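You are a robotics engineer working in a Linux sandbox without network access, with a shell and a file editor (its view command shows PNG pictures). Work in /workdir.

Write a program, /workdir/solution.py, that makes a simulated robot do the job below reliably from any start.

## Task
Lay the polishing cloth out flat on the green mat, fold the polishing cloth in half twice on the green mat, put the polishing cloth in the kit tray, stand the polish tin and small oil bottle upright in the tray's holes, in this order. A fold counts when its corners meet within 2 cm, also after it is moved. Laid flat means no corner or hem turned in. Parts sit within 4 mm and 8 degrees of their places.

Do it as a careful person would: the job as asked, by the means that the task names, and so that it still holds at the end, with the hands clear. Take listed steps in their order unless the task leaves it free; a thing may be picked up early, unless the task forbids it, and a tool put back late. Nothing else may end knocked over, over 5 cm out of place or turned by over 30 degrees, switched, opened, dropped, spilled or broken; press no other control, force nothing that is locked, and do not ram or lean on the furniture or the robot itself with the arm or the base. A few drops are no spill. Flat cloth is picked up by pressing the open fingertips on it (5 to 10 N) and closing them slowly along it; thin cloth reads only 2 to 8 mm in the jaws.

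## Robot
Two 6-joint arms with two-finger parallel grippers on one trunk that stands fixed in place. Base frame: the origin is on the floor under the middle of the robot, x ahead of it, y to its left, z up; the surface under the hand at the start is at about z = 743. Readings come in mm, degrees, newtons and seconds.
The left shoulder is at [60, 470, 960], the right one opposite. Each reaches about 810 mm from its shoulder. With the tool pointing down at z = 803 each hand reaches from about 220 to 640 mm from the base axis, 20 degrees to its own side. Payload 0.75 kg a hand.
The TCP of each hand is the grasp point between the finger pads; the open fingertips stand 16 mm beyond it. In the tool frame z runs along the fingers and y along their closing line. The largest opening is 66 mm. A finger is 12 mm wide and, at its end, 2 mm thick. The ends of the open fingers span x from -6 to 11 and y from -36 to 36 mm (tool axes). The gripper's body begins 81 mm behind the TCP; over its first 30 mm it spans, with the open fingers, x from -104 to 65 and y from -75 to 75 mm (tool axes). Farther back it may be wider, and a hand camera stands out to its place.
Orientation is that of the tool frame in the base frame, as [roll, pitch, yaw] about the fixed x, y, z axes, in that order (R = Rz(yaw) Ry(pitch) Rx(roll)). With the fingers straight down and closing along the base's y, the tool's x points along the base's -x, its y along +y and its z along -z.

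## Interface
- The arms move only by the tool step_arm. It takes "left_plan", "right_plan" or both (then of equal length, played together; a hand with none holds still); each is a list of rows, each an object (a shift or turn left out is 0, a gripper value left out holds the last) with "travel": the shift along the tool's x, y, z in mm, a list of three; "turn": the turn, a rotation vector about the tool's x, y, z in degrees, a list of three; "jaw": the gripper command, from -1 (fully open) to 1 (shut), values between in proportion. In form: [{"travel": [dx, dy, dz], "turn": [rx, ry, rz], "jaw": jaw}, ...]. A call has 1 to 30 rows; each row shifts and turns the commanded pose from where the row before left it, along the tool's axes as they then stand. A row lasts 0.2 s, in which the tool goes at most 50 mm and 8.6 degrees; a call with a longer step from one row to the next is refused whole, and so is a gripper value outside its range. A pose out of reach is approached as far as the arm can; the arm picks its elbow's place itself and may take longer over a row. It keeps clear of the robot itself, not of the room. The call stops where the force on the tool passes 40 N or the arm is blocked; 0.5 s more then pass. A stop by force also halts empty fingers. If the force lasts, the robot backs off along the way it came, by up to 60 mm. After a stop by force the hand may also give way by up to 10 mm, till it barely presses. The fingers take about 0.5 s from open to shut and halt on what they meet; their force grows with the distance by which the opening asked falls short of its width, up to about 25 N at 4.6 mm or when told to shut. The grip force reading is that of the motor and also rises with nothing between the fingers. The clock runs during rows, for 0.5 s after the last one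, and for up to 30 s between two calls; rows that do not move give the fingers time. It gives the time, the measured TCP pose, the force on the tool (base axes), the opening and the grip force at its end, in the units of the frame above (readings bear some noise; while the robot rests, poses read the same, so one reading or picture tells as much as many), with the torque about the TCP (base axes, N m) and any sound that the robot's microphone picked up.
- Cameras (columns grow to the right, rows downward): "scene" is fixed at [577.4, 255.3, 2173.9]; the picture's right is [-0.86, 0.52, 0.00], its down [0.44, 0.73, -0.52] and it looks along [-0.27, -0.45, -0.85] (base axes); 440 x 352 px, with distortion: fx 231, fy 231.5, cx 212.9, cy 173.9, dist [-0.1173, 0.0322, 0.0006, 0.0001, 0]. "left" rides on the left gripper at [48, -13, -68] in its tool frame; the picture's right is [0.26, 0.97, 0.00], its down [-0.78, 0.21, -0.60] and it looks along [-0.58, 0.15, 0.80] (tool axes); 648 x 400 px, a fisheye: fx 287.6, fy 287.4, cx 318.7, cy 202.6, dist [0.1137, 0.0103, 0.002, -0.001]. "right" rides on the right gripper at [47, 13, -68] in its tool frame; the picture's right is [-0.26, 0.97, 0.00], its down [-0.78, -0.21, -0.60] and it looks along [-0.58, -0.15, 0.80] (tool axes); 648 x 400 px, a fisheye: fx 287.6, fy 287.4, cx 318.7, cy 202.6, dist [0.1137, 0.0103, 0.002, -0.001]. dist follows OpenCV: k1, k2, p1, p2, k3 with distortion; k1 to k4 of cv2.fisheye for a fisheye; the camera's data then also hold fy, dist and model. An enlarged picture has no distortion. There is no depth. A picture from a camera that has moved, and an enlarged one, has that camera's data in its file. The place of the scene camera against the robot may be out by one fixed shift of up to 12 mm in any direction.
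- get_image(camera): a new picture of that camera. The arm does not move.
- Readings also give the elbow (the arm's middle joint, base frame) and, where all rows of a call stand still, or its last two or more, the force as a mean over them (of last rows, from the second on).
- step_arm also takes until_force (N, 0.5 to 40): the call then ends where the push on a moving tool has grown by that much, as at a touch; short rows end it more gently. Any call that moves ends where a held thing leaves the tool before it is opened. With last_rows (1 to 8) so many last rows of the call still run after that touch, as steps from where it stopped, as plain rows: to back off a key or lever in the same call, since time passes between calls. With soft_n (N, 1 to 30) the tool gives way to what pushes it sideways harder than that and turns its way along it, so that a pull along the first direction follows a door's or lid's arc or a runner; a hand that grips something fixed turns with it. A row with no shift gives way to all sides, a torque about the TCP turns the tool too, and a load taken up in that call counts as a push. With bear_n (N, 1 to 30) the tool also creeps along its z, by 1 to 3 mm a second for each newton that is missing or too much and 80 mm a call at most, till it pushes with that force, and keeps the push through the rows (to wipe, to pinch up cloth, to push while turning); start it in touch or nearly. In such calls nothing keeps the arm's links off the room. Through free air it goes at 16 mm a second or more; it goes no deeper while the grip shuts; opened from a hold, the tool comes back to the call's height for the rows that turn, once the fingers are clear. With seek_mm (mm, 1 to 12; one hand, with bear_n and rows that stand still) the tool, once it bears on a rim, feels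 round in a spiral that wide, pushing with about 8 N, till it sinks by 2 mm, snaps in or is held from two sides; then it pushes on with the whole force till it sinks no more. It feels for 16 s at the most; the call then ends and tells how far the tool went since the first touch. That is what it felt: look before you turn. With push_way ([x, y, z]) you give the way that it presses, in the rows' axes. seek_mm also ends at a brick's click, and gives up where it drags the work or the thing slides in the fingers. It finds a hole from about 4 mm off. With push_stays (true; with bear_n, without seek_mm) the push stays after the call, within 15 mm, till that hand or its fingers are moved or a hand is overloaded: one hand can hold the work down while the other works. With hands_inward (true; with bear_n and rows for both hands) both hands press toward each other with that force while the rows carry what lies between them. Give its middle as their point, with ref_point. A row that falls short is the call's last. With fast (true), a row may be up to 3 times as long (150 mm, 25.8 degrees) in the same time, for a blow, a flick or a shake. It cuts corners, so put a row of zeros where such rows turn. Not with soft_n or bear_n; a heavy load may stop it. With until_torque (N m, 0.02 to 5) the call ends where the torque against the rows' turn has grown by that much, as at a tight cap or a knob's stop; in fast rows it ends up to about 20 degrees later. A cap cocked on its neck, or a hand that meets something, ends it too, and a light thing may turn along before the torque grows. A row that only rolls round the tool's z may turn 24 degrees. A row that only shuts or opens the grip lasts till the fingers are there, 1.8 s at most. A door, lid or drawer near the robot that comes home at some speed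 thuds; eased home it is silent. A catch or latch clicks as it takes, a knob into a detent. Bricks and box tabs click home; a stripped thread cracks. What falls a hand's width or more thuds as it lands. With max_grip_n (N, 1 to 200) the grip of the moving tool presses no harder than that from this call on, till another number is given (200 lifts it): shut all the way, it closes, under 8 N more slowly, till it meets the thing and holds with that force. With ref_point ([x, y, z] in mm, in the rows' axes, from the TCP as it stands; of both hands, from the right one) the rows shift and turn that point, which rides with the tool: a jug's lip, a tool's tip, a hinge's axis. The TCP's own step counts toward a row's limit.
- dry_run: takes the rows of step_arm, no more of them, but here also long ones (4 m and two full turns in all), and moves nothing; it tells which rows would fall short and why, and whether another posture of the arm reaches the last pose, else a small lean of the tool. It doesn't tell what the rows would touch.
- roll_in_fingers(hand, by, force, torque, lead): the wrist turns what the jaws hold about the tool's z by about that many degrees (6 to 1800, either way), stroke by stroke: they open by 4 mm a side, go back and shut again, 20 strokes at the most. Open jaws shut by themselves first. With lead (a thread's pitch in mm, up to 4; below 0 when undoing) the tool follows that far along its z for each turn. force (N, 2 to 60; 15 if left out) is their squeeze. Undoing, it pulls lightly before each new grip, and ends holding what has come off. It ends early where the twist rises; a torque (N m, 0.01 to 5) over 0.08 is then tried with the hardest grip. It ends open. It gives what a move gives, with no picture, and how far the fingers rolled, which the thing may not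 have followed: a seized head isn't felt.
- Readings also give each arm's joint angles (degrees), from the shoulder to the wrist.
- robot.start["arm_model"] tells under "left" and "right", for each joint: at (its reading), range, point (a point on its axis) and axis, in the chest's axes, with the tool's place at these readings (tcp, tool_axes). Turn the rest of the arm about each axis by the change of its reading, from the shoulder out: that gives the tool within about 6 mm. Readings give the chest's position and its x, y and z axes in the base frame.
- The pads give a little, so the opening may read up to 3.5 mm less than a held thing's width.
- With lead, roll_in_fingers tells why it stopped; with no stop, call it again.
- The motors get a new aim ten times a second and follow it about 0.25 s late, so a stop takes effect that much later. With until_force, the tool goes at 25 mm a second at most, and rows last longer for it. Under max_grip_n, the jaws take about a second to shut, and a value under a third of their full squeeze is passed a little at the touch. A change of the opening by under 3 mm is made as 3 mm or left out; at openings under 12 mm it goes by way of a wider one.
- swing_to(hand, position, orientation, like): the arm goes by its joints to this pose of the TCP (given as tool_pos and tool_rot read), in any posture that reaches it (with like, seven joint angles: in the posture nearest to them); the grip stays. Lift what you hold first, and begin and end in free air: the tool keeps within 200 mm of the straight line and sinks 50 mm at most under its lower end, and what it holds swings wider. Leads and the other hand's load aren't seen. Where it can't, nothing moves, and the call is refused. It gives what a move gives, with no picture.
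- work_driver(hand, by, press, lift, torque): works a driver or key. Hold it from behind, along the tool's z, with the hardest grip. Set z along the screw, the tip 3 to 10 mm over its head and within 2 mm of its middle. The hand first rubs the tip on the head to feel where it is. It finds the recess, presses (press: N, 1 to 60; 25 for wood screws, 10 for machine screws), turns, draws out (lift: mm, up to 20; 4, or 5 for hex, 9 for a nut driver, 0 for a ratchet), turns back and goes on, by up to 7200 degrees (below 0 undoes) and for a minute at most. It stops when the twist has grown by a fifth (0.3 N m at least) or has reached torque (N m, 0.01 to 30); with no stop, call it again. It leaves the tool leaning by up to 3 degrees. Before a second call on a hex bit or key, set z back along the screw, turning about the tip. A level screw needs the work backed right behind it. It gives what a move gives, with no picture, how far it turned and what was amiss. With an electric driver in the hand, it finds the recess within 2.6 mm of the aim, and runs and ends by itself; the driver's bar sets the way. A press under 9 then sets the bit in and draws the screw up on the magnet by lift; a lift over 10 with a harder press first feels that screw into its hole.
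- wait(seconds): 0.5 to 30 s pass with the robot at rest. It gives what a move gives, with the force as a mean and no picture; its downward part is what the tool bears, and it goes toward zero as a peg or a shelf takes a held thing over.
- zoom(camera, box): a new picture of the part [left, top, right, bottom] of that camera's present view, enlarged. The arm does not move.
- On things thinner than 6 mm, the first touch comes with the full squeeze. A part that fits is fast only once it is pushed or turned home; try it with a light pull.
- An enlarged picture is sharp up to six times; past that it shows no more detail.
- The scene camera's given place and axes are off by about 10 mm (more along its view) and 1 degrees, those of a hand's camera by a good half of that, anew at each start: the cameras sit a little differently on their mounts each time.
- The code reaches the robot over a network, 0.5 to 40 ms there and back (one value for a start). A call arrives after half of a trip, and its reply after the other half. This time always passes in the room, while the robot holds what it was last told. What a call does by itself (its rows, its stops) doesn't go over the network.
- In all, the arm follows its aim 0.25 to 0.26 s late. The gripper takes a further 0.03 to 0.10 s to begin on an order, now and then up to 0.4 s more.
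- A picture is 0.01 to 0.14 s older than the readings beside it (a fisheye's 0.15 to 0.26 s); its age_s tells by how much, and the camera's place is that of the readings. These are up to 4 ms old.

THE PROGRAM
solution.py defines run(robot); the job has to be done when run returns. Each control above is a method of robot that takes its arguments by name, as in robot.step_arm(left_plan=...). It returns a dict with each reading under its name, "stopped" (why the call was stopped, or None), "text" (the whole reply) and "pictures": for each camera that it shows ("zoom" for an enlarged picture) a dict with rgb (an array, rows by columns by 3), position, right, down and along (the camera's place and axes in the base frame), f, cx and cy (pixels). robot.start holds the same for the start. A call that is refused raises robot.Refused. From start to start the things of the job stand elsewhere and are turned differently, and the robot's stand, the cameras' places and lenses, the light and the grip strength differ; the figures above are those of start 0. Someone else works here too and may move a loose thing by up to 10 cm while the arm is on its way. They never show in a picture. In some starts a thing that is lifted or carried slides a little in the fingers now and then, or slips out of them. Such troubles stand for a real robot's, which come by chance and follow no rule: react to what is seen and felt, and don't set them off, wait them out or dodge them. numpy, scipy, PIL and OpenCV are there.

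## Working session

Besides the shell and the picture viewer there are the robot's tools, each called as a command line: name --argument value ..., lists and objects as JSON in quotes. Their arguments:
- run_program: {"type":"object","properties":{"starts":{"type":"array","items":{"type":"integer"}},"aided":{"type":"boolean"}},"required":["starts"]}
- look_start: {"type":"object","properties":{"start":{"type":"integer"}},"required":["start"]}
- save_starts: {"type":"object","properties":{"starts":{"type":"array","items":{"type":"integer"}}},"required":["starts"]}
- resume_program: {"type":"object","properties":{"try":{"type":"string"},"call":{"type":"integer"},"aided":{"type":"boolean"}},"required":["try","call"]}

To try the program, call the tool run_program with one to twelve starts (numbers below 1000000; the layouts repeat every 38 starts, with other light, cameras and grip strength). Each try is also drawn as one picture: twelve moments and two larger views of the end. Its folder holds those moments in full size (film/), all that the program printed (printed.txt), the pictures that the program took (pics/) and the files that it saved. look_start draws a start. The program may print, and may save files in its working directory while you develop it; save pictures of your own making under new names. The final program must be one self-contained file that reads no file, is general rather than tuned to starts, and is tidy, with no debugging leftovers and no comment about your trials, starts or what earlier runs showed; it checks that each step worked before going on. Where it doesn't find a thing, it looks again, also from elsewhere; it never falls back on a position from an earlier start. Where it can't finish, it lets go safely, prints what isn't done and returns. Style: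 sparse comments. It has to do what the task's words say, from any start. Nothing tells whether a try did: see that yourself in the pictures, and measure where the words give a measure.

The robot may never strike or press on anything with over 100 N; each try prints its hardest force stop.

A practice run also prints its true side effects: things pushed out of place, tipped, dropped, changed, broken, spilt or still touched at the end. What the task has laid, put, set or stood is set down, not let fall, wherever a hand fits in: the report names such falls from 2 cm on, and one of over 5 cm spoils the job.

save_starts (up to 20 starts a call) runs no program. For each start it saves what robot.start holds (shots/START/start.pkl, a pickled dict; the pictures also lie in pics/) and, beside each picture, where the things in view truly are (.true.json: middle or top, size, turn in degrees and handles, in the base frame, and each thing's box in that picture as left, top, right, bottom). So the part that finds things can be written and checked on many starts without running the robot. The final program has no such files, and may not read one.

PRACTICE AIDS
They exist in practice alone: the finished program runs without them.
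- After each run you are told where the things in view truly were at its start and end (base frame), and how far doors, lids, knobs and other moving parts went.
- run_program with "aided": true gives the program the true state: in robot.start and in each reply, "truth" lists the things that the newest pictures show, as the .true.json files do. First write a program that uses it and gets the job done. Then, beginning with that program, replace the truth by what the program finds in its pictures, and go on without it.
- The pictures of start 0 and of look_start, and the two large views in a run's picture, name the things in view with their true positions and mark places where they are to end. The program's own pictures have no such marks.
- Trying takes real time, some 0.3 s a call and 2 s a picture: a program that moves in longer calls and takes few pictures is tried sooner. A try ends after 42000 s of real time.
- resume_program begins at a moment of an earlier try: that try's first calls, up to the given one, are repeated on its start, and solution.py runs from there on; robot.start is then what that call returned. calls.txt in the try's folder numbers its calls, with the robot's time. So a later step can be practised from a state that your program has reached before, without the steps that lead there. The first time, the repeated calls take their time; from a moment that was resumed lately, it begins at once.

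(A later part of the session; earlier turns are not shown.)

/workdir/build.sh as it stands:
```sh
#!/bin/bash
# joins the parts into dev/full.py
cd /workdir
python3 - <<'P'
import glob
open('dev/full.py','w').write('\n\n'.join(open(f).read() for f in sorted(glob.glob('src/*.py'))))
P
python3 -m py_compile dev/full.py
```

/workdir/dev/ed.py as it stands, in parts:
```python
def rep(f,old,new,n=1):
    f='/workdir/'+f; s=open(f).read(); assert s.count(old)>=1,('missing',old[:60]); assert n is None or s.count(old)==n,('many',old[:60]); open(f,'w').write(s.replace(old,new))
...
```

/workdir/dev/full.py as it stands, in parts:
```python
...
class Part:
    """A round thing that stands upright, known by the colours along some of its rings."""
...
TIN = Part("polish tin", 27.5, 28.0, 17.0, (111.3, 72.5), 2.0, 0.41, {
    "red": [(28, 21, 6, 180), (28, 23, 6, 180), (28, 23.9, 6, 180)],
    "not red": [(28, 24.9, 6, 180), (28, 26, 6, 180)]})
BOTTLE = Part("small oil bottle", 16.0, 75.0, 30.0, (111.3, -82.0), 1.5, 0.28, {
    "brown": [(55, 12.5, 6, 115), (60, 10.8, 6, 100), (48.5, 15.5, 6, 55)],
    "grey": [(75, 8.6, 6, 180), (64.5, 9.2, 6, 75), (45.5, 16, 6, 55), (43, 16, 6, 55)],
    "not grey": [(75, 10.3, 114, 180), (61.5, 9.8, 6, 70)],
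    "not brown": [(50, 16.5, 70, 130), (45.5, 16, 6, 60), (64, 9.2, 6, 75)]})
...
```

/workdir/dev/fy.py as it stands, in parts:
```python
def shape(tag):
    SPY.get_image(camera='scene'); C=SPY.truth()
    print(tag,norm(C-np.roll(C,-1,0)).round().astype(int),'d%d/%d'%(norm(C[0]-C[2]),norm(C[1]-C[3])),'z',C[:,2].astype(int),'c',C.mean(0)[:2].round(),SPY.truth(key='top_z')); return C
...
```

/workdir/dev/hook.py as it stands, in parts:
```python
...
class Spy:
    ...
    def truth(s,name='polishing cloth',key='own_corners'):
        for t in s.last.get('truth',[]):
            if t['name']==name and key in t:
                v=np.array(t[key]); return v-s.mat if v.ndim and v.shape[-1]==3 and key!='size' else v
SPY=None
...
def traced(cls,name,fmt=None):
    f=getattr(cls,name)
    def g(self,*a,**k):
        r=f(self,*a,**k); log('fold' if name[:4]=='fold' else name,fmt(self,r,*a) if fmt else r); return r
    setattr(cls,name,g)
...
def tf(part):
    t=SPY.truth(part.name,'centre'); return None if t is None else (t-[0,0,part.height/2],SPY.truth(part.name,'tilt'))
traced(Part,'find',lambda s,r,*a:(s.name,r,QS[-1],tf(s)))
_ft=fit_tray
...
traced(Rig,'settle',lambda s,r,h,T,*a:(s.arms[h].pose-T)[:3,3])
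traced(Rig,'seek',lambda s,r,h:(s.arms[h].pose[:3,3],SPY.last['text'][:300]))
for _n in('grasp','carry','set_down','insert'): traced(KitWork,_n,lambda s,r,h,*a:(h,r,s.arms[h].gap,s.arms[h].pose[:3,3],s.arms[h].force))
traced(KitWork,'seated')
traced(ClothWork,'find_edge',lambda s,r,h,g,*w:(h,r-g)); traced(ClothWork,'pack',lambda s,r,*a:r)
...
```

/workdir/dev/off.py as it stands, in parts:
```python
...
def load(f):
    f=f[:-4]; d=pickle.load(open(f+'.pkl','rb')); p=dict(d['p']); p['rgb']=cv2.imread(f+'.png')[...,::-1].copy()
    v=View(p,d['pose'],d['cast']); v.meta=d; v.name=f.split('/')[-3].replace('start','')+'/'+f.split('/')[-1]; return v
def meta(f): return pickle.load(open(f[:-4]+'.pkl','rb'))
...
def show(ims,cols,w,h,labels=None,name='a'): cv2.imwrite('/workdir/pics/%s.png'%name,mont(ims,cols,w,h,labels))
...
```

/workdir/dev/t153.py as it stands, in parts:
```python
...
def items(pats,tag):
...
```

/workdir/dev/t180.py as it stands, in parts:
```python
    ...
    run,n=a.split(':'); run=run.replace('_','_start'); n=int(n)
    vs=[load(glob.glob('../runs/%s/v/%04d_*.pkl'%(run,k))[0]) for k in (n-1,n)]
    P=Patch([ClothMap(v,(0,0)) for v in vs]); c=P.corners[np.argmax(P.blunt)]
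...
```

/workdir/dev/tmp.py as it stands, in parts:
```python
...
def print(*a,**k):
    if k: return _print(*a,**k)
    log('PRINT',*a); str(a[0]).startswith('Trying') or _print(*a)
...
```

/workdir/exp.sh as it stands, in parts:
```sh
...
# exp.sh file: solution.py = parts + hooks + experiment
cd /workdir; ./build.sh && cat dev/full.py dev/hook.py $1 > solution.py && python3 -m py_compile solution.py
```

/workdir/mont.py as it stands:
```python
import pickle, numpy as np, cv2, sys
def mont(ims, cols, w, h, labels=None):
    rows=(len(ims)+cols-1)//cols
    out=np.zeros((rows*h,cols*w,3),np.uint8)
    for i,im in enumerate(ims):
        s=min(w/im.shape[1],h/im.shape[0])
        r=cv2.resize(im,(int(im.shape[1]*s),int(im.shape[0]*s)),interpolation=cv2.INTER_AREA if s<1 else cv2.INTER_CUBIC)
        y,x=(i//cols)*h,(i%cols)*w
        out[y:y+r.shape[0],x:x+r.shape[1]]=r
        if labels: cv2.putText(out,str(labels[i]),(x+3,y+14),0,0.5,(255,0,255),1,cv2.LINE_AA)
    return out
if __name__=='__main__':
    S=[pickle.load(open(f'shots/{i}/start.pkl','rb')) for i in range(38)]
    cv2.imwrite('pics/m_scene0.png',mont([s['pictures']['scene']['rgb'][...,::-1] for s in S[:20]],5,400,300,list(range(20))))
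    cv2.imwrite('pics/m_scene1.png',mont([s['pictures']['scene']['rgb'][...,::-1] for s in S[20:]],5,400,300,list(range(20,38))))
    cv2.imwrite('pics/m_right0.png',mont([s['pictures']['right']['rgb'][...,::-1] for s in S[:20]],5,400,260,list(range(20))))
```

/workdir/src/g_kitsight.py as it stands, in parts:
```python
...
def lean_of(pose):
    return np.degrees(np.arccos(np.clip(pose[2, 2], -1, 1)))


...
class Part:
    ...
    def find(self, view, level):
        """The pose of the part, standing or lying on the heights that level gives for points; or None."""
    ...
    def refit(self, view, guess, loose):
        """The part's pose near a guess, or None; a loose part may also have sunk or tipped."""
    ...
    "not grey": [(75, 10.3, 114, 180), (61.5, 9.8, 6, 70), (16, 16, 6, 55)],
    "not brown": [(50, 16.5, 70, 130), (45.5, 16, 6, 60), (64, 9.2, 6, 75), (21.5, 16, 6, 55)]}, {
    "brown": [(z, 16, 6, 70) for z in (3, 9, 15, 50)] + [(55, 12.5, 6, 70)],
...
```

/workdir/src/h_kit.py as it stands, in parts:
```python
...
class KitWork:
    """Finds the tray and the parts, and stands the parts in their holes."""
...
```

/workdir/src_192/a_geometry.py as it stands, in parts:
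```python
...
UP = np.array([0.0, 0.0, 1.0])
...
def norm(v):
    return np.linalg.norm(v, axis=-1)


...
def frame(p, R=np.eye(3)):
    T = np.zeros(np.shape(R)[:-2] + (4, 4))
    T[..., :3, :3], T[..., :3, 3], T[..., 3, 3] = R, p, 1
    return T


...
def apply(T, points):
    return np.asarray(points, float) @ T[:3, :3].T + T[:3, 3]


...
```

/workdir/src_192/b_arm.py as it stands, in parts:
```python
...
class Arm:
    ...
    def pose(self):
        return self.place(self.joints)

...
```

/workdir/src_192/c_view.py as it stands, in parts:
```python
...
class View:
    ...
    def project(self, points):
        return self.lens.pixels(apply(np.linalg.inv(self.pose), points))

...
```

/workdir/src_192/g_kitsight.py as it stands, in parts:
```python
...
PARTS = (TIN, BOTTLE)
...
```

```bash
cd /workdir; cat src/b_arm.py | head -150; cat dev/x53.py | head -60; nproc
```

```text
# ---------------------------------------------------------------- arms

class Arm:
    """Kinematics of one arm, as read and as calibrated against the mat."""

    # joint offsets, camera mount shift and turn, sag of shoulder and elbow
    PRIOR = np.array([1.2, 1, 1, 3, 2, 3, 6, 6, 10, 0.5, 0.5, 0.5, 0.3, 0.3])
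    # balls (x, y, z from the fingertips, radius) that cover the hand; the first two are the fingers
    BALLS = np.array([[0, 16, -24, 22], [0, -16, -24, 22], [0, 25, -68, 34], [0, -25, -68, 34],
                      [0, 42, -116, 42], [0, -42, -116, 42], [0, 0, -166, 48], [0, 0, -216, 48],
                      [-76, 0, -108, 40], [40, 0, -98, 28]], float)
    RADII = np.r_[BALLS[:, 3], [55] * 4]
    # the robot keeps the other arm this much farther off the wrist
    BERTHS = np.array([0, 0, 0, 0, 0, 0, 3, 3, 0, 0, 11, 0, 0, 0])
    # how far each joint stays off its command: degrees, degrees per burden, degrees per N m
    FRICTION = np.array([0.3, 0.0, 0.25, 0.15, 0.13, 0.33])
    DRAG = np.array([0.0, 0.55, 0.27, 0.0, 0.0, 0.0])
    SAG = np.array([0.0, 0.95, 0.6, 0.0, 0.0, 0.0])
    SOFTNESS = np.array([0.3, 0.28, 0.24, 0.6, 0.24, 0.0])
    # the joint motion that hardly moves the hand when the arm is nearly straight
    STRETCH = np.array([0.0, -0.5, 1.0, 0.0, -0.5, 0.0])

    def __init__(self, hand, start):
        model = start["arm_model"][hand]
        points = np.array(model["point"])
        upper = points[3] - points[1]
        self.hand = hand
        self.spin = np.sign(model["axis"][0][2])
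        self.shoulder = points[1] + np.round(start["chest position"])
        self.links = norm(upper), norm(points[5] - points[3]), norm(model["tcp"] - points[5]) + TIP
        self.crook = np.degrees(np.arccos(upper[2] / norm(upper))) - model["at"][1]
        self.stops = np.delete(model["range"], 2, 0).T
        self.low = np.maximum(self.stops[0] + 4, [-120, -30, 32, -100, 14, -168])
        self.high = np.minimum(self.stops[1] - 2, [120, 70, 165, 100, 124, 168])
        self.base = np.eye(4)
        self.errors = np.zeros(len(self.PRIOR))
        self.read(start)
        self.mount = np.linalg.inv(self.chain(self.joints)) @ camera_frame(start["pictures"][hand])
        self.command = self.joints - 0.7 * self.SAG * self.burden(self.joints)
        self.goal = self.joints.copy()
        self.lead = np.zeros(6)
        self.bias = np.zeros(6)

    def read(self, reply):
        key = self.hand + "_"
        if key + "tool_pos" not in reply:
            return
        R = Rotation.from_euler("xyz", reply[key + "tool_rot"], degrees=True).as_matrix()
        self.joints = self.unchain(frame(reply[key + "tool_pos"] + TIP * R[:, 2], R))
        self.force = np.array(reply.get(key + "mean force", reply[key + "wrist_force"]))
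        self.posture = list(reply[key + "joint angles"])
        self.gap = reply[key + "finger_gap"]

    def chain(self, q):
        """Fingertip pose in the base frame for joint angles q."""
        q = np.moveaxis(q, -1, 0)
        swivel = rot_z(self.spin * q[0])
        upper = swivel @ rot_y(q[1] + self.crook)
        fore = swivel @ rot_y(q[1] + q[2])
        tool = fore @ rot_z(self.spin * q[3]) @ rot_y(q[4]) @ rot_z(self.spin * q[5])
        tip = sum(R[..., 2] * length for R, length in zip((upper, fore, tool), self.links))
        return frame(self.shoulder + tip, tool)

    def tool(self, q):
        return self.chain(q) @ frame(-TIP * UP)

    def unchain(self, T):
        """Joint angles for fingertip poses in the base frame; out of reach the arm is straight."""
        a, b, c = self.links
        wrist = T[..., :3, 3] - c * T[..., :3, 2] - self.shoulder
        bend = np.arccos(np.clip((norm(wrist) ** 2 - a * a - b * b) / (2 * a * b), -1, 1))
        lean = np.arctan2(norm(wrist[..., :2]), wrist[..., 2])
        lean = lean - np.arctan2(b * np.sin(bend), a + b * np.cos(bend))
        swivel, lean, bend = bearing(wrist), np.degrees(lean), np.degrees(bend)
        M = np.swapaxes(rot_z(swivel) @ rot_y(lean + bend), -1, -2) @ T[..., :3, :3]
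        pitch = np.degrees(np.arccos(np.clip(M[..., 2, 2], -1, 1)))
        roll = np.degrees(np.arctan2(M[..., 2, 1], -M[..., 2, 0]))
        return np.stack([self.spin * swivel, lean - self.crook, bend + self.crook,
                         self.spin * bearing(M[..., 2]), pitch, self.spin * roll], -1)

    def burden(self, q):
        """How heavily the arm's weight bears on each joint."""
        load = np.zeros(q.shape)
        load[..., 2] = np.sin(np.radians(q[..., 1] + q[..., 2]))
        load[..., 1] = np.sin(np.radians(q[..., 1] + self.crook)) + 0.7 * load[..., 2]
        return load

    def offsets(self, q):
        return self.errors[:6] + np.r_[0, self.errors[12:], 0, 0, 0] * (self.burden(q) - [0, 1.4, 0.9, 0, 0, 0])

    def aim(self, q, press):
        """The command that takes the joints on to q, and there presses down with so many newtons."""
        self.lead = self.lead + np.minimum(np.abs(q - self.goal) / 0.4, 1) * (np.sign(q - self.goal) - self.lead)
        self.goal = q
        burden = self.burden(q)
        levers = np.degrees(self.chain(q) - self.chain(q + np.eye(6)))[:, 2, 3] / 1000
        friction = self.lead * (self.FRICTION + self.DRAG * np.abs(burden))
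        command = q + self.bias + friction - self.SAG * burden + self.SOFTNESS * levers * press
        return np.clip(command, self.stops[0] + 0.4, self.stops[1] - 0.4)

    def place(self, q):
        """True fingertip pose in the mat's frame for the readings q."""
        return self.base @ self.chain(q + self.offsets(q))

    def solve(self, T):
        q = self.unchain(np.linalg.inv(self.base) @ T)
        return q - self.offsets(q)

    def margin(self, T, roll=True):
        """Degrees by which poses keep off joint limits and singular postures."""
        q = self.solve(T)
        return np.minimum(q - self.low, self.high - q)[..., :5 + roll].min(-1)

    def within_limits(self, way):
        """The poses of a way that begins here, with each joint held back at its limit."""
        q = np.degrees(np.unwrap(np.radians(np.vstack([self.goal, self.solve(way)])), axis=0))
        return self.place(np.clip(q[1:], self.low - 1, self.high + 1))

    def balls(self, q):
        """Centres of the balls that cover hand and forearm."""
        T = self.place(q)
        hand = self.BALLS[:, :3] @ np.swapaxes(T[..., :3, :3], -1, -2) + T[..., None, :3, 3]
        forearm = (rot_z(self.spin * q[..., 0]) @ rot_y(q[..., 1] + q[..., 2]))[..., None, :, 2]
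        return np.concatenate([hand, hand[..., 7:8, :] - forearm * np.arange(60, 250, 60)[:, None]], -2)

    @property
    def home(self):
        p = at(self.root + [290, -SIDE[self.hand] * 90], 250)
        return hand_pose(p, self.outward(p))

    @property
    def eye(self):
        return self.mount @ frame(self.errors[6:9], rot_vec(self.errors[9:12]))

    @property
    def pose(self):
        return self.place(self.joints)

    @property
    def target(self):
        return self.place(self.goal)

    @property
    def root(self):
        return apply(self.base, self.shoulder)[:2]

    def outward(self, p):
        return bearing(np.asarray(p)[..., :2] - self.root)


def profile(W,P,tag=''):
    rig=W.rig; far=HANDS[int(W.side>0)]; rig.withdraw([OTHER[far]])
    c,ways=P.open_corner(heading(0),W.side); e=c-75*ways[0]
    for slant in (72,66,60):
        v=peek(rig,far,e,bearing(-ways[1]),slant,170,90)
        if v:
            u=v.project(np.array([at(c+25*ways[0],0),at(c-175*ways[0],0),at(e,45),at(e+15*ways[1],0)])); a=np.maximum(u.min(0),0).astype(int); b=u.max(0).astype(int)
            cv2.imwrite('peek%s.png'%tag,v.rgb[a[1]:b[1],a[0]:b[0],::-1]); return
def fm(v): return ' '.join('%3d'%round(x) for x in v)
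def flat_layers(W,F):
    far=np.argsort(F[:,0])[2:]; near=np.argsort(F[:,0])[:2]; A,B=far[np.argsort(-F[far,1])],near[np.argsort(-F[near,1])]; i=int(W.side>0); return [A[i],B[i],B[1-i],A[1-i]]
def rec(W,L,tag,turn):
    rig=W.rig; SPY.get_image(camera='scene'); D=SPY.truth()[L]; M=norm(D[:,None]-D).max(); z=D[:,2].copy(); D=D-rig.arms[HANDS[int(W.side>0)]].pose[:3,3]; a=D[:,:2]@heading(turn); b=-W.side*(D[:,:2]@heading(turn+90))
    if tag!='hang': a-=a.mean(); b-=b.mean()
    else: z=-D[:,2]
    s='%-5s %s | %s | %s M%.0f %s'%(tag,fm(a),fm(b),fm(z),M,gaps_() if tag=='hang' else ''); LOUD and print(s); log("REC",s)
LOUD=True
2
```

```bash
cd /workdir; cat dev/t196.py; cat dev/t195.py; cat dev/kit.sh; cat dev/t197.py; cat src_192/h_kit.py | sed -n 60,175p
```

```text
import sys,glob,re,numpy as np
from numpy import array
np.set_printoptions(precision=0,suppress=True)
for f in sorted(f for r in sys.argv[1:] for f in glob.glob('../runs/%s*/log.txt'%r)):
    o=[]; ih=None
    for l in open(f):
        m=re.match(r'\[(\d+) t(\d+) r(\d+)\] (\w+) ?(.*)',l)
        if not m: continue
        k,t=m[4],m[5]
        try:
            if k=='grasp': g=eval(t); ih=g[1]; o.append('|'+g[0][0]+('T' if g[2]>45 else 'B')+('' if ih is not None else '?')); c=None
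            if k=='carry':
                c=eval(t)
                if abs(c[2]-g[2])>.3: o.append('gap%.1f'%(c[2]-g[2]))
            if k=='find' and ih is not None and c:
                e=eval(t); d=e[3][0]-c[3]; o.append('dz%.0f r%.0f t%s'%(-d[2]-np.linalg.norm(ih),np.linalg.norm(d[:2]),e[3][1])); ih=None
            if k=='set_down':
                s=eval(t); ih=None
                if abs(s[2]-g[2])>.3: o.append('sgap%.1f'%(s[2]-g[2]))
            if k=='STOP' and o: o.append('LOST' if 'left the tool' in t else 'stop')
            if k=='seek': o.append('seek')
            if k=='seated': o.append('ok' if t=='True' else 'NO')
        except Exception as e: pass
    if o: print(f.split('/')[2].replace('_start',':'),*o)
from off import *
r,lo,hi=sys.argv[1].split(':'); prev=None
for f in sorted(glob.glob('../runs/%s/v/*.pkl'%r.replace('_','_start'))):
    n=int(f.split('/')[-1][:4])
    if not int(lo)<=n<=int(hi): continue
    d=pickle.load(open(f,'rb')); o=[]
    for t in d['truth'] or []:
        if t['name'] in('kit tray','small oil bottle','polish tin') and 'centre' in t: o.append('%s %s t%s'%(t['name'].split()[-1],(np.array(t['centre'])-d['mat']).astype(int).tolist(),t.get('tilt')))
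    print(n,d['hand'][0],d['stack'][-1],d['arms'][d['hand']][0][:3,3].astype(int).tolist(),*o)
#!/bin/bash
# kit.sh run_start from: compact kit log
awk -v n=$2 '{split(substr($1,2),a," "); if (a[1]+0>=n) print}' /workdir/runs/$1/log.txt | grep -v "look\|\] jaws\|\] settle\| -\?1[78][0-9]\.[0-9] q" | sed 's/ t[0-9]* r[0-9]*\]/]/; s/array//g; s/np.float64//g; s/polish //; s/small oil //; s/[()\x27]//g; s/  */ /g; s/\. *,/,/g; s/\[ /[/g' | cut -c1-120 | awk '/find .* None/{if(++c>2) next} !/find .* None/{c=0} {print}'
from off import *
L=[('166',401),('166',409),('166',420),('165',323),('165',377),('162',335),('162',342),('162',354),('162',366),('164',332),('164',349),('160',278)]
vs=[load(glob.glob('../runs/192_start%s/v/%04d_*.pkl'%a)[0]) for a in L]
show([v.rgb[...,::-1] for v in vs],3,520,322,[v.name for v in vs])
        self.note(part, self.feet[part])
        best = np.argmin(cost + 99 * ~ok)
        return (picks[best], drops[best]) if ok[best] else None

    def grasp(self, hand, part, pose):
        """Grips the part; returns its foot's place in the hand, or None."""
        rig, arm = self.rig, self.arms[hand]
        over = shifted(pose, (part.height - part.grip + 14) * UP)
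        rig.swing({hand: shifted(over, 45 * UP)}, {hand: FULL_GAP})
        rig.settle(hand, over, 3)
        foot = part.find(rig.look(hand, learn=False), self.feet[part], 15)
        if foot is None:
            return None
        rig.things.pop(part.name)
        rig.settle(hand, shifted(over, foot - self.feet[part]), 1.2)
        if rig.move({hand: shifted(pose, foot - self.feet[part])}, 50, close=True):
            return None
        rig.jaws([hand], 2 * part.radius + np.array([8, 4, 0, -10, -10]))
        return apply(np.linalg.inv(arm.pose), foot) if self.holding(hand, part) else None

    def holding(self, hand, part):
        return abs(self.arms[hand].gap - 2 * part.radius + 1.5) < 5

    def carry(self, hand, part, inhand, pose):
        """Carries the part just clear of everything till the hand is 12 mm above this pose."""
        rig, first = self.rig, self.arms[hand].target
        start, end = apply(first, inhand), apply(pose, inhand)
        ways = []
        for via in [(start + end) / 2, *ring_of(start, 80), *ring_of(end, 80)]:
            feet = np.vstack([np.linspace(a, b, int(norm(b - a) / 15) + 2) for a, b in ((start, via), (via, end))])
            tops = [top * (norm(np.maximum(np.abs(feet[:, :2] - centre) - half, 0)) < part.radius + 18)
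                    for centre, half, top in rig.things.values()]
            feet[:, 2] = ndimage.maximum_filter1d(np.max(tops, 0), 3) + 12
            run = np.r_[0, np.cumsum(norm(np.diff(feet, axis=0)))]
            turns = rot_z(wrap(bearing(pose[:, 1]) - bearing(first[:, 1])) * np.clip((run - 50) / max(run[-1] - 90, 1), 0, 1))
            poses = frame(feet, turns @ first[:3, :3]) @ frame(-inhand)
            ways.append((feet[:, 2].sum() + 20 * feet[:, 2].max() + 1e4 * (~rig.feasible({hand: poses})).sum(), poses))
        stopped = rig.move({hand: min(ways, key=lambda way: way[0])[1]}, 110, ease=True)
        self.feet[part] = apply(self.arms[hand].pose, inhand)
        return not stopped and self.holding(hand, part)

    def set_down(self, hand, part, inhand, pose):
        """Stands the held part on the mat, where both hands reach it."""
        if not self.carry(hand, part, inhand, pose):
            return False
        self.rig.move({hand: shifted(pose, 7 * UP)}, 30)
        self.rig.trim([hand])
        self.rig.move({hand: shifted(pose, -1.5 * UP)}, 20)
        self.feet[part] = at(apply(self.arms[hand].pose, inhand), 0)
        return True

    def insert(self, hand, part, inhand):
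        """Lowers the part from just above its hole into it; tells whether it went down."""
        rig, arm = self.rig, self.arms[hand]
        for attempt in range(4):
            view = rig.look(hand, learn=False)
            foot = part.find(view, apply(arm.pose, inhand), 15, held=True)
            tray, quality = fit_tray(view, self.tray, [1, 1, 0, 0], [1.5, 0.8, 0.4, 0.2])
            if quality < 0.1 or not self.holding(hand, part):
                return False
            inhand = inhand if foot is None else apply(np.linalg.inv(arm.pose), foot)
            rim = shifted(arm.target, apply(tray, part.hole) - apply(arm.target, inhand))
            rig.settle(hand, shifted(rim, 5 * UP), 0.7)
            rig.move({hand: shifted(rim, -7 * UP)}, 20, close=True)
            if arm.pose[2, 3] > rim[2, 3] - 3.5 and attempt:
                rig.seek(hand)
            if arm.pose[2, 3] < rim[2, 3] - 3.5:
                rig.move({hand: shifted(rim, -(HOLE_DEPTH + 2) * UP)}, 20, close=True)
                if arm.pose[2, 3] < rim[2, 3] - HOLE_DEPTH + 5:
                    return True
            rig.move({hand: shifted(rim, 12 * UP)}, 40, close=True)
        return False

    def bring(self, hand, part, pick, drop, to_hole):
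        """Takes the part to its hole, or else to the mat; tells whether it got there."""
        arm, hole = self.arms[hand], apply(self.tray, part.hole)
        inhand = self.grasp(hand, part, pick)
        if inhand is None or to_hole and not self.carry(hand, part, inhand, drop):
            return False
        if to_hole:
            if self.insert(hand, part, inhand):
                self.feet[part] = hole - HOLE_DEPTH * UP
                return True
            drop = frame(self.relay + part.grip * UP, rot_z(arm.outward(self.relay) - arm.outward(hole)) @ drop[:3, :3])
        return self.set_down(hand, part, inhand, drop)

    def let_go(self, hand, part, placed):
        """Opens the jaws once the part stands, and raises the hand."""
        if not placed and self.holding(hand, part):
            self.rig.move({hand: shifted(self.arms[hand].target, -self.feet[part][2] * UP)}, 25, close=True)
            self.feet[part] = at(self.feet[part], 0)
        pose = self.arms[hand].target
        self.rig.jaws([hand], [2 * part.radius + 1, 2 * part.radius + 7, FULL_GAP])
        self.rig.move({hand: shifted(pose, (part.height - part.grip + 35) * UP)}, 70, ease=True, close=True)
        self.rig.trim([hand])
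        self.note(part, self.feet[part])

    def seated(self, part, view):
        """Whether the view shows the part on the floor of its hole."""
        self.locate_tray()
        tray, _ = fit_tray(view, self.tray, [1, 1, 0, 0], [1.5, 0.8, 0.4])
        seat = apply(tray, part.hole) - HOLE_DEPTH * UP
        foot = part.find(view, seat)
        return foot is not None and norm(foot - seat) < part.play + 2

    def stow(self, part):
        """Stands the part in its hole, by way of the mat if the tray's hand cannot reach it."""
        self.locate(part)
        for _ in range(8):
            packer = self.rig.nearer(self.tray[:2, 3])
            hand = packer if self.grip_poses(packer, part, self.relay) else OTHER[packer]
            if hand == packer:
                self.locate_tray()
            poses = self.grip_poses(hand, part, apply(self.tray, part.hole) if hand == packer else self.relay)
            if poses is None:
                raise Failure(f"the {part.name} is out of reach")
```

```bash
cd /workdir/dev; cat > p1.py <<'E'
from ed import *
rep('src/a_geometry.py','''    T = np.zeros(np.shape(R)[:-2] + (4, 4))''','''    T = np.zeros(np.broadcast_shapes(np.shape(p)[:-1], np.shape(R)[:-2]) + (4, 4))''')
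rep('dev/hook.py','''traced(Part,'find',lambda s,r,*a:(s.name,r,QS[-1],tf(s)))''','''def pp(s,r): return None if r is None else (apply(r,s.height/2*UP).round(1).tolist(),round(lean_of(r)))
def tc(s): t=SPY.truth(s.name,'centre'); return None if t is None else (t.round(1).tolist(),int(SPY.truth(s.name,'tilt') or 0))
traced(Part,'find',lambda s,r,*a:(s.name[-3:],pp(s,r),QS[-1],tc(s)))
traced(Part,'refit',lambda s,r,*a:(s.name[-3:],pp(s,r),QS[-1],tc(s)))''')
rep('dev/hook.py','''traced(Rig,'seek',lambda s,r,h:(s.arms[h].pose[:3,3],SPY.last['text'][:300]))\n''','')
rep('dev/hook.py','''traced(KitWork,'seated')''','''traced(KitWork,'unseated'); traced(KitWork,'straighten')''')
E
python3 p1.py; cd ..; ./build.sh; cd dev; cat > t200.py <<'E'
from off import *
import collections
rows=collections.defaultdict(list)
K=KitWork.__new__(KitWork); K.tray=frame([-40,-385,0])
P=dict((p.name,p) for p in PARTS)
fs=[f for r in sys.argv[1:] for f in sorted(glob.glob('../runs/%s*/v/*.pkl'%r))]
for f in fs:
    m=meta(f); st=m['stack']
    if 'locate' in st and m['kind']=='zoom':
        v=load(f)
        for p in PARTS:
            t0=time.time(); r=p.find(v,K.level); dt=time.time()-t0
            t=truth(v,p.name,'centre'); tl=truth(v,p.name,'tilt')
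            vis=t is not None and (np.abs(v.project(t)-v.lens.size/2)<v.lens.size/2-10).all()
            if r is None and not vis: rows['tn'].append(dt); continue
            e=None if r is None or t is None else apply(r,p.height/2*UP)-t
            if e is not None and norm(e)<5 and (tl or 0)<5: rows[p.name].append([*e,dt]); continue
            print(v.name,p.name,'err',e,None if r is None else (r[:3,3],r[:3,2]),t,tl,'%.1fs'%dt)
for k,r in rows.items(): print(k,len(r),np.mean(r,0),np.std(r,0),np.max(r,0))
E
timeout 550 python3 t200.py 192
```

```text
192_160/0033_left polish tin err None None [180. 303.  11.] 0 0.0s
192_160/0047_left polish tin err None None [180. 303.  11.] 0 0.0s
192_160/0296_left small oil bottle err None None [-61. 310.  34.] 0 0.2s
192_160/0301_right polish tin err [-6.  -1.8 14. ] (array([  66. , -314.8,   27. ]), array([0., 0., 1.])) [  72. -313.   27.] 0 0.0s
192_161/0033_left small oil bottle err None None [-183.  307.   34.] 0 0.6s
192_162/0033_left small oil bottle err None None [135. 318.  34.] 0 1.1s
192_162/0367_left small oil bottle err [0.26 0.23 1.  ] (array([-49.61, -19.94,  16.  ]), array([0.56, 0.83, 0.  ])) [-29.  11.  15.] 92 0.6s
192_162/0371_left polish tin err None None [ 109. -284.   27.] 0 0.0s
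192_162/0371_left small oil bottle err None None [-29.  11.  15.] 92 0.4s
192_162/0376_right polish tin err [-6.3 -3.1 14. ] (array([ 102.7, -287.1,   27. ]), array([0., 0., 1.])) [ 109. -284.   27.] 0 0.0s
192_162/0380_right polish tin err [-6.4  8.  14. ] (array([ 102.6, -276. ,   27. ]), array([0., 0., 1.])) [ 109. -284.   27.] 0 0.0s
192_162/0380_right small oil bottle err [-0.84 -0.37  1.  ] (array([-50.71, -20.54,  16.  ]), array([0.56, 0.83, 0.  ])) [-29.  11.  15.] 92 0.9s
192_162/0385_left polish tin err None None [ 109. -284.   27.] 0 0.0s
192_162/0385_left small oil bottle err None None [-29.  11.  15.] 92 0.3s
192_162/0394_right polish tin err [-10.6  -7.9  14. ] (array([  98.4, -291.9,   27. ]), array([0., 0., 1.])) [ 109. -284.   27.] 0 0.0s
192_162/0394_right small oil bottle err None None [-29.  11.  15.] 92 1.9s
192_162/0398_right polish tin err [-3.8 -4.  14. ] (array([ 105.2, -288. ,   27. ]), array([0., 0., 1.])) [ 109. -284.   27.] 0 0.0s
192_162/0402_right polish tin err [ 244.8 -172.6  -16. ] (array([ 353.8, -456.6,   -3. ]), array([0., 0., 1.])) [ 109. -284.   27.] 0 0.1s
192_163/0033_left small oil bottle err None None [ 41. 296.  34.] 0 0.4s
192_164/0349_left small oil bottle err [-0.29  1.63  1.  ] (array([-118.01,    8.68,   16.  ]), array([ 0.47, -0.88,  0.  ])) [-100.  -26.   15.] 92 0.6s
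192_164/0353_left small oil bottle err None None [-100.  -26.   15.] 92 0.2s
192_164/0358_right polish tin err [-5.9 -1.6 14. ] (array([  65.1, -315.6,   27. ]), array([0., 0., 1.])) [  71. -314.   27.] 0 0.0s
192_164/0363_left polish tin err None None [  71. -314.   27.] 0 0.0s
192_164/0363_left small oil bottle err [-0.3   1.63  1.  ] (array([-117.56,    8.92,   16.  ]), array([ 0.46, -0.89,  0.  ])) [-100.  -26.   15.] 92 0.4s
192_164/0376_right polish tin err [-8.  -3.8 14. ] (array([  63. , -317.8,   27. ]), array([0., 0., 1.])) [  71. -314.   27.] 0 0.0s
192_164/0376_right small oil bottle err None None [-100.  -26.   15.] 92 1.3s
192_164/0380_right polish tin err [-2.9 -5.9 14. ] (array([  68.1, -319.9,   27. ]), array([0., 0., 1.])) [  71. -314.   27.] 0 0.0s
192_164/0380_right small oil bottle err None None [-100.  -26.   15.] 92 1.6s
192_165/0033_left small oil bottle err None None [ 77. 311.  34.] 0 0.9s
192_165/0225_left small oil bottle err None None [ 77. 311.  34.] 0 0.4s
192_165/0401_right polish tin err [228.9 -31.1 -16. ] (array([ 355.9, -509.1,   -3. ]), array([0., 0., 1.])) [ 127. -478.   27.] 0 0.1s
192_165/0401_right small oil bottle err None None [ 110. -630.   53.] 12 1.8s
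192_165/0411_right polish tin err [ 13.   -1.5 -16. ] (array([ 140. , -479.5,   -3. ]), array([0., 0., 1.])) [ 127. -478.   27.] 0 0.0s
192_165/0420_left polish tin err None None [ 127. -478.   27.] 0 0.0s
192_165/0420_left small oil bottle err None None [ 110. -630.   53.] 12 0.0s
192_165/0429_right polish tin err None None [ 127. -478.   27.] 0 0.0s
192_165/0429_right small oil bottle err None None [ 110. -630.   53.] 12 2.0s
192_165/0433_right polish tin err [  6.1   1.4 -16. ] (array([ 133.1, -476.6,   -3. ]), array([0., 0., 1.])) [ 127. -478.   27.] 0 0.0s
192_165/0433_right small oil bottle err None None [ 110. -630.   53.] 12 1.8s
192_165/0437_right polish tin err [231.5  21.1 -16. ] (array([ 358.5, -456.9,   -3. ]), array([0., 0., 1.])) [ 127. -478.   27.] 0 0.0s
192_166/0033_left small oil bottle err None None [169. 301.  34.] 0 1.1s
192_166/0437_right polish tin err [-3.8 -3.6 14. ] (array([  66.2, -318.6,   27. ]), array([0., 0., 1.])) [  70. -315.   27.] 0 0.0s
192_166/0437_right small oil bottle err None None [  76. -468.   54.] 15 0.9s
192_166/0442_left polish tin err None None [  70. -315.   27.] 0 0.0s
192_166/0447_right polish tin err [-6.1 -0.9 14. ] (array([  63.9, -315.9,   27. ]), array([0., 0., 1.])) [  70. -315.   27.] 0 0.0s
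192_166/0447_right small oil bottle err None None [  76. -468.   54.] 15 1.6s
192_166/0451_right polish tin err [-4.4  9.2 14. ] (array([  65.6, -305.8,   27. ]), array([0., 0., 1.])) [  70. -315.   27.] 0 0.0s
192_166/0456_left polish tin err None None [  70. -315.   27.] 0 0.0s
192_166/0456_left small oil bottle err None None [  76. -468.   54.] 15 0.0s
192_166/0465_right polish tin err None None [  70. -315.   27.] 0 0.1s
192_166/0465_right small oil bottle err None None [  76. -468.   54.] 15 2.6s
192_166/0469_right polish tin err [-3.4 -3.  14. ] (array([  66.6, -318. ,   27. ]), array([0., 0., 1.])) [  70. -315.   27.] 0 0.0s
192_166/0469_right small oil bottle err None None [  76. -468.   54.] 15 1.3s
192_166/0473_right polish tin err [ 283.6 -141.2  -16. ] (array([ 353.6, -456.2,   -3. ]), array([0., 0., 1.])) [  70. -315.   27.] 0 0.1s
192_167/0033_left small oil bottle err None None [ 75. 303.  34.] 0 0.4s
192_168/0033_left small oil bottle err None None [-68. 288.  34.] 0 0.3s
small oil bottle 16 [0.51 0.43 0.5  0.07] [0.38 0.34 0.   0.05] [1.1  1.1  0.5  0.19]
tn 44 0.2870912118391557 0.4574607103991207 1.5005371570587158
polish tin 20 [0.63 0.36 0.   0.04] [0.3  0.33 0.   0.  ] [1.3  1.1  0.   0.04]
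```

```bash
cd /workdir/dev; cat > t197.py <<'E'
from off import *
L=[a.split(':') for a in sys.argv[1:]]
vs=[load(glob.glob('../runs/%s/v/%04d_*.pkl'%(a[0].replace('_','_start'),int(a[1])))[0]) for a in L]
show([v.rgb[...,::-1] for v in vs],3 if len(vs)>4 else 2,520 if len(vs)>4 else 700,322 if len(vs)>4 else 432,[v.name for v in vs])
E
python3 t197.py 192_160:33 192_161:33 192_162:33 192_163:33 192_165:225 192_160:296 192_162:402 192_164:353 192_162:371; grep -h "^\[33 .*find\|^\[47 .*find" ../runs/192_start16[0-3]/log.txt | cut -c1-150;  grep -h "^\[225 .*find" ../runs/192_start165/log.txt | cut -c1-150
```

```text
[33 t42 r39] find ('polish tin', None, 0, (array([180., 303.,  -3.]), array(0)))
[33 t42 r39] find ('small oil bottle', array([-60. , 310.7,  -3. ]), 0.5, (array([-61. , 310. ,  -3.5]), array(0)))
[47 t57 r53] find ('polish tin', None, 0.5, (array([180., 303.,  -3.]), array(0)))
[33 t42 r38] find ('polish tin', array([-19.9, 323.2,  -3. ]), 0.81, (array([-21., 323.,  -3.]), array(0)))
[33 t42 r38] find ('small oil bottle', array([-181.9,  307.7,   -3. ]), 0.37, (array([-183. ,  307. ,   -3.5]), array(0)))
[47 t60 r55] find_edge ('left', array([ 1.2, -0.1]))
[33 t42 r39] find ('polish tin', array([-145.7,  325.7,   -3. ]), 0.77, (array([-146.,  326.,   -3.]), array(0)))
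[33 t42 r39] find ('small oil bottle', array([135.4, 318.4,  -3. ]), 0.41, (array([135. , 318. ,  -3.5]), array(0)))
[33 t42 r39] find ('polish tin', array([-37.5, 293.8,  -3. ]), 0.79, (array([-38., 293.,  -3.]), array(0)))
[33 t42 r39] find ('small oil bottle', array([ 41.4, 296.4,  -3. ]), 0.3, (array([ 41. , 296. ,  -3.5]), array(0)))
[47 t60 r56] find_edge ('left', array([0.3, 0.1]))
[225 t355 r865] find ('polish tin', array([-117.4,  287.4,   -3. ]), 0.88, (array([-118.,  287.,   -3.]), array(0)))
```

View /workdir/pics/a.png

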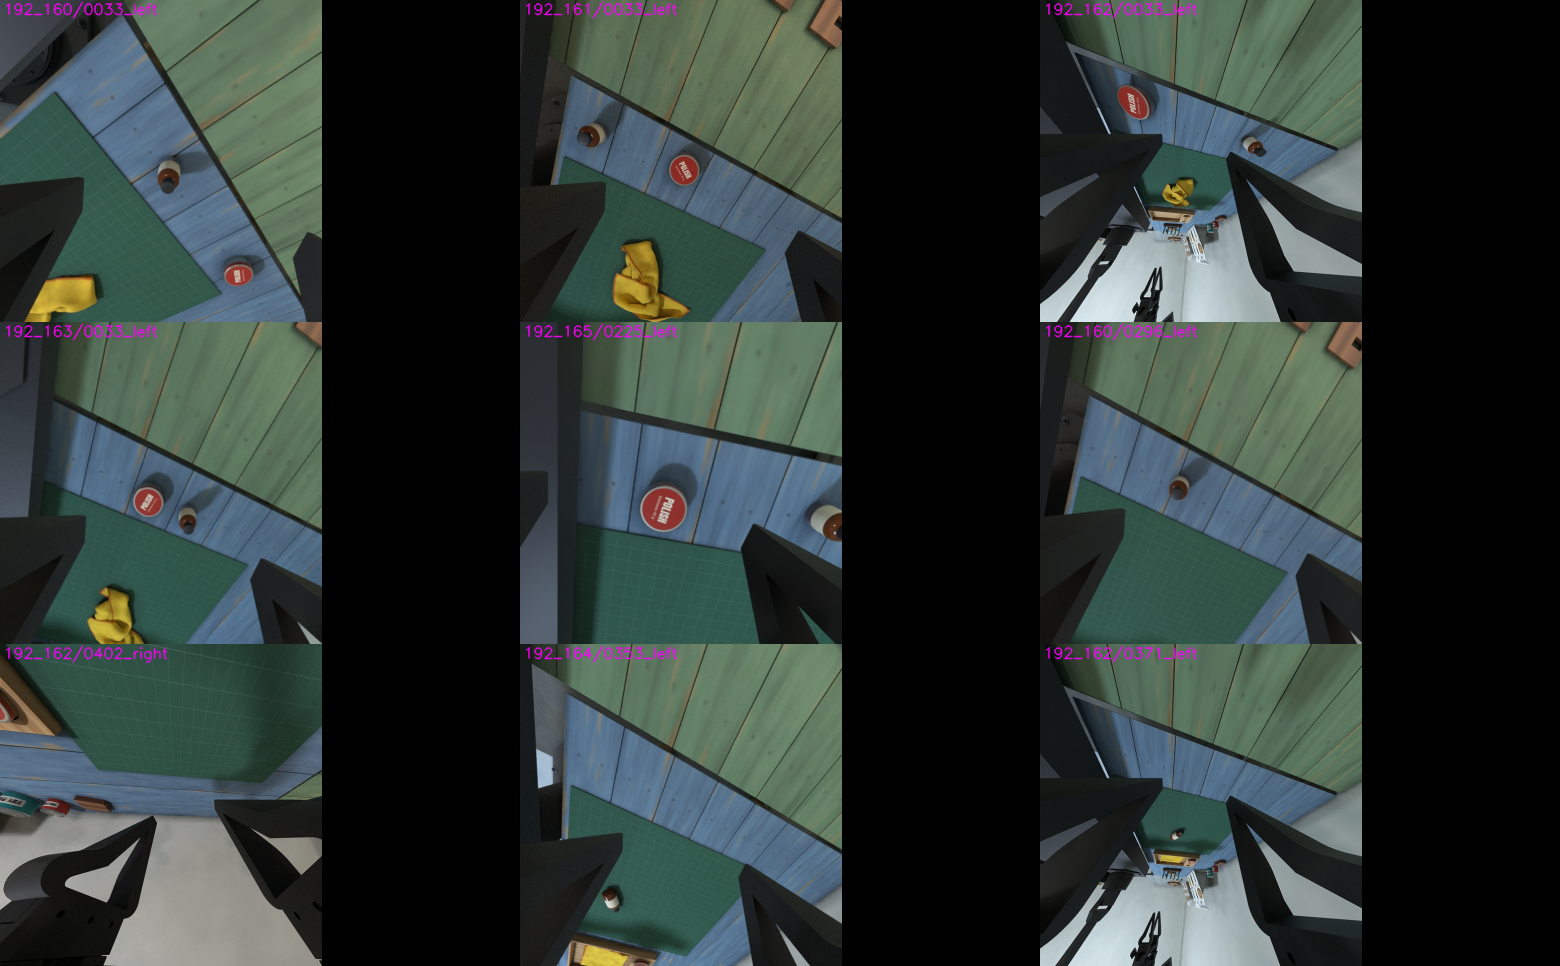

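```bash
cd /workdir/dev; cat > t201.py <<'E'
from off import *
import full
Q=[0]; _c=full.climb
def cl(*a): r=_c(*a); Q.append(r[1]); return r
full.climb=cl
fs=[f for r in sys.argv[1:] for f in sorted(glob.glob('../runs/%s*/v/*.pkl'%r))]
for f in fs:
    m=meta(f); st=m['stack']
    if st[-1] in('insert','grasp'):
        v=load(f); hand=m['arms'][m['hand']][0]
        ts={p:truth(v,p.name,'centre') for p in PARTS}; ts={p:t for p,t in ts.items() if t is not None}
        p=min(ts,key=lambda p:norm(ts[p][:2]-hand[:2,3])); t=ts[p]
        if p is TIN and st[-1]=='grasp': continue
        g=frame(t-p.height/2*UP+[3,-2,8*(st[-1]=='insert')])
        t0=time.time(); r=p.refit(v,g,st[-1]=='insert'); dt=time.time()-t0
        print(v.name,st[-1],p.name[-3:],'q%.2f'%Q[-1],None if r is None else (apply(r,p.height/2*UP)-t).round(1),None if r is None else np.degrees(r[:2,2]).round(),truth(v,p.name,'tilt'),'%.1fs'%dt)
E
timeout 550 python3 t201.py 192
```

```text
192_160/0269_right insert tin q0.92 [-0.8  0.4  0.1] [ 1. -0.] 0 0.7s
192_160/0278_right insert tin q0.87 [-1.7  0.3  0.4] [2. 0.] 0 0.7s
192_161/0292_right insert tin q0.91 [-2.4  0.1  1.1] [0. 0.] 0 0.7s
192_161/0313_left grasp tle q0.40 [-1.3  0.6  0. ] [0. 0.] 0 0.0s
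192_161/0330_right grasp tle q0.36 [0.4 1.2 0. ] [0. 0.] 0 0.0s
192_161/0336_right insert tle q0.47 [-1.7 -0.6 -0.8] [-1.  0.] 0 0.9s
192_161/0341_right insert tle q0.44 [-2.2 -0.9  0.1] [-1.  1.] 1 0.8s
192_162/0270_right insert tin q0.92 [-1.3  0.5  2.6] [-0. -1.] 0 0.6s
192_162/0301_left grasp tle q0.41 [0.  1.2 0. ] [0. 0.] 0 0.0s
192_162/0326_right grasp tle q0.43 [ 0.2 -0.1  0. ] [0. 0.] 0 0.0s
192_162/0335_right insert tle q0.26 [-2.1  4.1 11.2] [ 6. -8.] 19 0.8s
192_162/0354_right grasp tle q0.08 None None 92 0.0s
192_164/0290_right insert tin q0.90 [-2.5  0.6  0.8] [ 1. -0.] 0 0.6s
192_164/0315_left grasp tle q0.43 [0.4 1.2 0. ] [0. 0.] 0 0.0s
192_164/0332_right grasp tle q0.07 None None 92 0.0s
192_165/0252_right insert tin q0.87 [-0.5  0.2  0.8] [-2. -1.] 2 0.6s
192_165/0258_right insert tin q0.87 [-1.1  0.3  1.1] [ 1. -0.] 1 0.6s
192_165/0290_left grasp tle q0.38 [ 0.  -0.3  0. ] [0. 0.] 0 0.0s
192_165/0315_right grasp tle q0.44 [-0.6  0.3  0. ] [0. 0.] 0 0.0s
192_165/0323_right insert tle q0.45 [-0.7  0.3 -0.7] [ 3. -1.] 4 0.8s
192_165/0351_right grasp tle q0.46 [-0.6  0.3  0. ] [0. 0.] 0 0.0s
192_165/0358_right insert tle q0.32 [-0.2  0.9  0.8] [-1.  2.] 1 0.8s
192_165/0366_right insert tle q0.31 [-0.8  0.7  1.3] [-0.  2.] 0 0.9s
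192_165/0389_right grasp tle q0.17 None None 12 0.0s
192_166/0349_right insert tin q0.91 [-1.3  0.4  0.7] [-0. -0.] 1 0.6s
192_166/0372_left grasp tle q0.39 [1.3 0.1 0. ] [0. 0.] 0 0.0s
192_166/0393_right grasp tle q0.36 [-0.2 -0.3  0. ] [0. 0.] 0 0.0s
192_166/0401_right insert tle q0.43 [ 0.1  0.6 -2.6] [0. 1.] 1 0.9s
192_166/0425_right grasp tle q0.14 None None 15 0.0s
192_167/0637_right insert tin q0.93 [-1.1 -0.4  0.7] [-0. -1.] 0 0.6s
192_167/0660_left grasp tle q0.36 [0.2 0.3 0. ] [0. 0.] 0 0.0s
192_167/0677_right grasp tle q0.43 [-0.4  0.3  0. ] [0. 0.] 0 0.0s
192_167/0684_right insert tle q0.50 [-0.8 -0.1 -1.3] [-1.  1.] 1 0.9s
```

```bash
cd /workdir/dev; cat > t202.py <<'E'
from off import *
import full,collections
Q=[0]; _c=full.climb
def cl(*a): r=_c(*a); Q.append(r[1]); return r
full.climb=cl
K=KitWork.__new__(KitWork); K.tray=frame([-40,-385,0])
R=collections.defaultdict(list); _f=Part.fit; res=[]
def ft(s,v,g,fr,least):
    r=_f(s,v,g,fr,-1); res.append((r,Q[-1])); return None
Part.fit=ft
fs=[f for r in sys.argv[1:] for f in sorted(glob.glob('../runs/%s*/v/*.pkl'%r))]
for f in fs:
    m=meta(f); st=m['stack']
    if 'locate' in st and m['kind']=='zoom':
        v=load(f)
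        for p in PARTS:
            res.clear(); p.find(v,K.level); t=truth(v,p.name,'centre'); tl=truth(v,p.name,'tilt')
            for i,(r,q) in enumerate(res):
                hit=t is not None and norm(apply(r,p.height/2*UP)-t)<(8 if p is BOTTLE else 25) and (tl>60)==i
                near=t is not None and norm(apply(r,p.height/2*UP)-t)<60
                R[p.name[-3:],i,'hit' if hit else 'near' if near else 'false'].append(q)
for k in sorted(R): print(k,len(R[k]),np.sort(R[k])[:14] if k[2]=='hit' else np.sort(R[k])[::-1][:8])
E
timeout 550 python3 t202.py 192 191 190
```

```text
('tin', 0, 'false') 6 [0.42 0.42 0.42 0.42 0.4  0.11]
('tin', 0, 'hit') 49 [0.35 0.37 0.45 0.45 0.47 0.52 0.54 0.58 0.61 0.63 0.66 0.68 0.69 0.7 ]
('tin', 0, 'near') 1 [0.18]
('tle', 0, 'false') 26 [0.21 0.21 0.2  0.2  0.15 0.11 0.11 0.11]
('tle', 0, 'hit') 40 [0.2  0.21 0.21 0.22 0.23 0.24 0.25 0.25 0.25 0.25 0.25 0.26 0.26 0.27]
('tle', 0, 'near') 9 [0.15 0.15 0.14 0.14 0.12 0.09 0.09 0.09]
('tle', 1, 'false') 27 [0.32 0.28 0.28 0.27 0.27 0.25 0.23 0.19]
('tle', 1, 'hit') 6 [0.29 0.35 0.59 0.62 0.76 0.77]
('tle', 1, 'near') 40 [0.24 0.22 0.22 0.21 0.19 0.19 0.18 0.18]
```

```bash
cd /workdir/dev; grep -A6 "^BOTTLE" ../src_192/g_kitsight.py; cat > t203.py <<'E'
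from off import *
import full,collections
Q=[0]; _c=full.climb
def cl(*a): r=_c(*a); Q.append(r[1]); return r
full.climb=cl
K=KitWork.__new__(KitWork); K.tray=frame([-40,-385,0])
new=copy.deepcopy(BOTTLE.rings); BOTTLE.flank=None; BOTTLE.match=-1
old={k:[r for r in v if r[0]>30] for k,v in new.items()}
b={k:list(v) for k,v in old.items()}; b['grey'].append((25,16,6,55)); b['not brown'].append((25,16,6,55))
c={k:list(v) for k,v in old.items()}; c['grey']+=[(25,16,6,70),(34,16,54,70)]
fs=[f for r in sys.argv[1:] for f in sorted(glob.glob('../runs/%s*/v/*.pkl'%r))]
R=collections.defaultdict(list); p=BOTTLE
for f in fs:
    m=meta(f); st=m['stack']
    if 'locate' in st and m['kind']=='zoom' or st[-1]=='insert':
        v=load(f); t=truth(v,p.name,'centre'); tl=truth(v,p.name,'tilt')
        for k,rings in dict(old=old,new=new,b=b,c=c).items():
            p.rings=rings
            if st[-1]=='insert':
                if m['arms'][m['hand']][1]>40 or tl>10: continue
                r=p.refit(v,frame(t-p.height/2*UP+[3,-2,8]),True); R[k,'z'].append(abs((apply(r,p.height/2*UP)-t)[2])); R[k,'t'].append(abs(lean_of(r)-tl)); continue
            r=p.find(v,K.level)
            if r is None: continue
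            e=99 if t is None else norm(apply(r,p.height/2*UP)-t)
            R[k,'hit' if e<8 and tl<5 else 'false'].append(Q[-1])
            if k=='new' and e>8 and Q[-1]>.16: print(v.name,r[:3,3])
for k in sorted(R): print(k,len(R[k]),np.sort(R[k])[:10] if k[1]=='hit' else np.sort(R[k])[::-1][:8])
E
timeout 550 python3 t203.py 192 191 190
```

```text
BOTTLE = Part("small oil bottle", 16.0, 75.0, 30.0, (111.3, -82.0), 1.5, 0.28, {
    "brown": [(55, 12.5, 6, 115), (60, 10.8, 6, 100), (48.5, 15.5, 6, 55)],
    "grey": [(75, 8.6, 6, 180), (64.5, 9.2, 6, 75), (45.5, 16, 6, 55), (43, 16, 6, 55)],
    "not grey": [(75, 10.3, 114, 180), (61.5, 9.8, 6, 70)],
    "not brown": [(50, 16.5, 70, 130), (45.5, 16, 6, 60), (64, 9.2, 6, 75)]})
PARTS = (TIN, BOTTLE)

192_162/0402_right [ 351.9 -460.5   -3. ]
192_165/0437_right [ 353.1 -461.6   -3. ]
192_166/0465_right [ 337.5 -505.5   -3. ]
192_166/0473_right [ 349.3 -463.9   -3. ]
('b', 'false') 34 [0.26 0.2  0.19 0.19 0.18 0.17 0.17 0.17]
('b', 'hit') 41 [0.14 0.32 0.32 0.33 0.33 0.34 0.34 0.37 0.39 0.39]
('b', 't') 9 [3.88 1.81 1.34 1.28 1.05 0.95 0.85 0.53]
('b', 'z') 9 [3.1  2.64 1.55 1.15 1.   0.81 0.69 0.52]
('c', 'false') 34 [0.25 0.2  0.19 0.18 0.17 0.17 0.16 0.16]
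('c', 'hit') 41 [0.13 0.3  0.31 0.31 0.32 0.33 0.34 0.36 0.38 0.38]
('c', 't') 9 [4.11 2.09 1.9  1.83 1.14 0.86 0.81 0.31]
('c', 'z') 9 [3.09 2.45 2.04 1.01 0.85 0.81 0.67 0.51]
('new', 'false') 35 [0.21 0.21 0.2  0.2  0.15 0.15 0.15 0.14]
('new', 'hit') 40 [0.2  0.21 0.21 0.22 0.23 0.24 0.25 0.25 0.25 0.25]
('new', 't') 9 [2.   1.48 1.11 0.96 0.67 0.67 0.15 0.15]
('new', 'z') 9 [3.4  2.65 1.3  1.26 1.   0.85 0.81 0.68]
('old', 'false') 35 [0.27 0.25 0.23 0.23 0.2  0.19 0.18 0.18]
('old', 'hit') 40 [0.29 0.3  0.3  0.3  0.31 0.31 0.34 0.36 0.37 0.37]
('old', 't') 9 [4.14 2.91 1.88 1.62 1.21 0.96 0.71 0.47]
('old', 'z') 9 [3.09 2.89 1.85 1.12 0.81 0.7  0.68 0.54]
```

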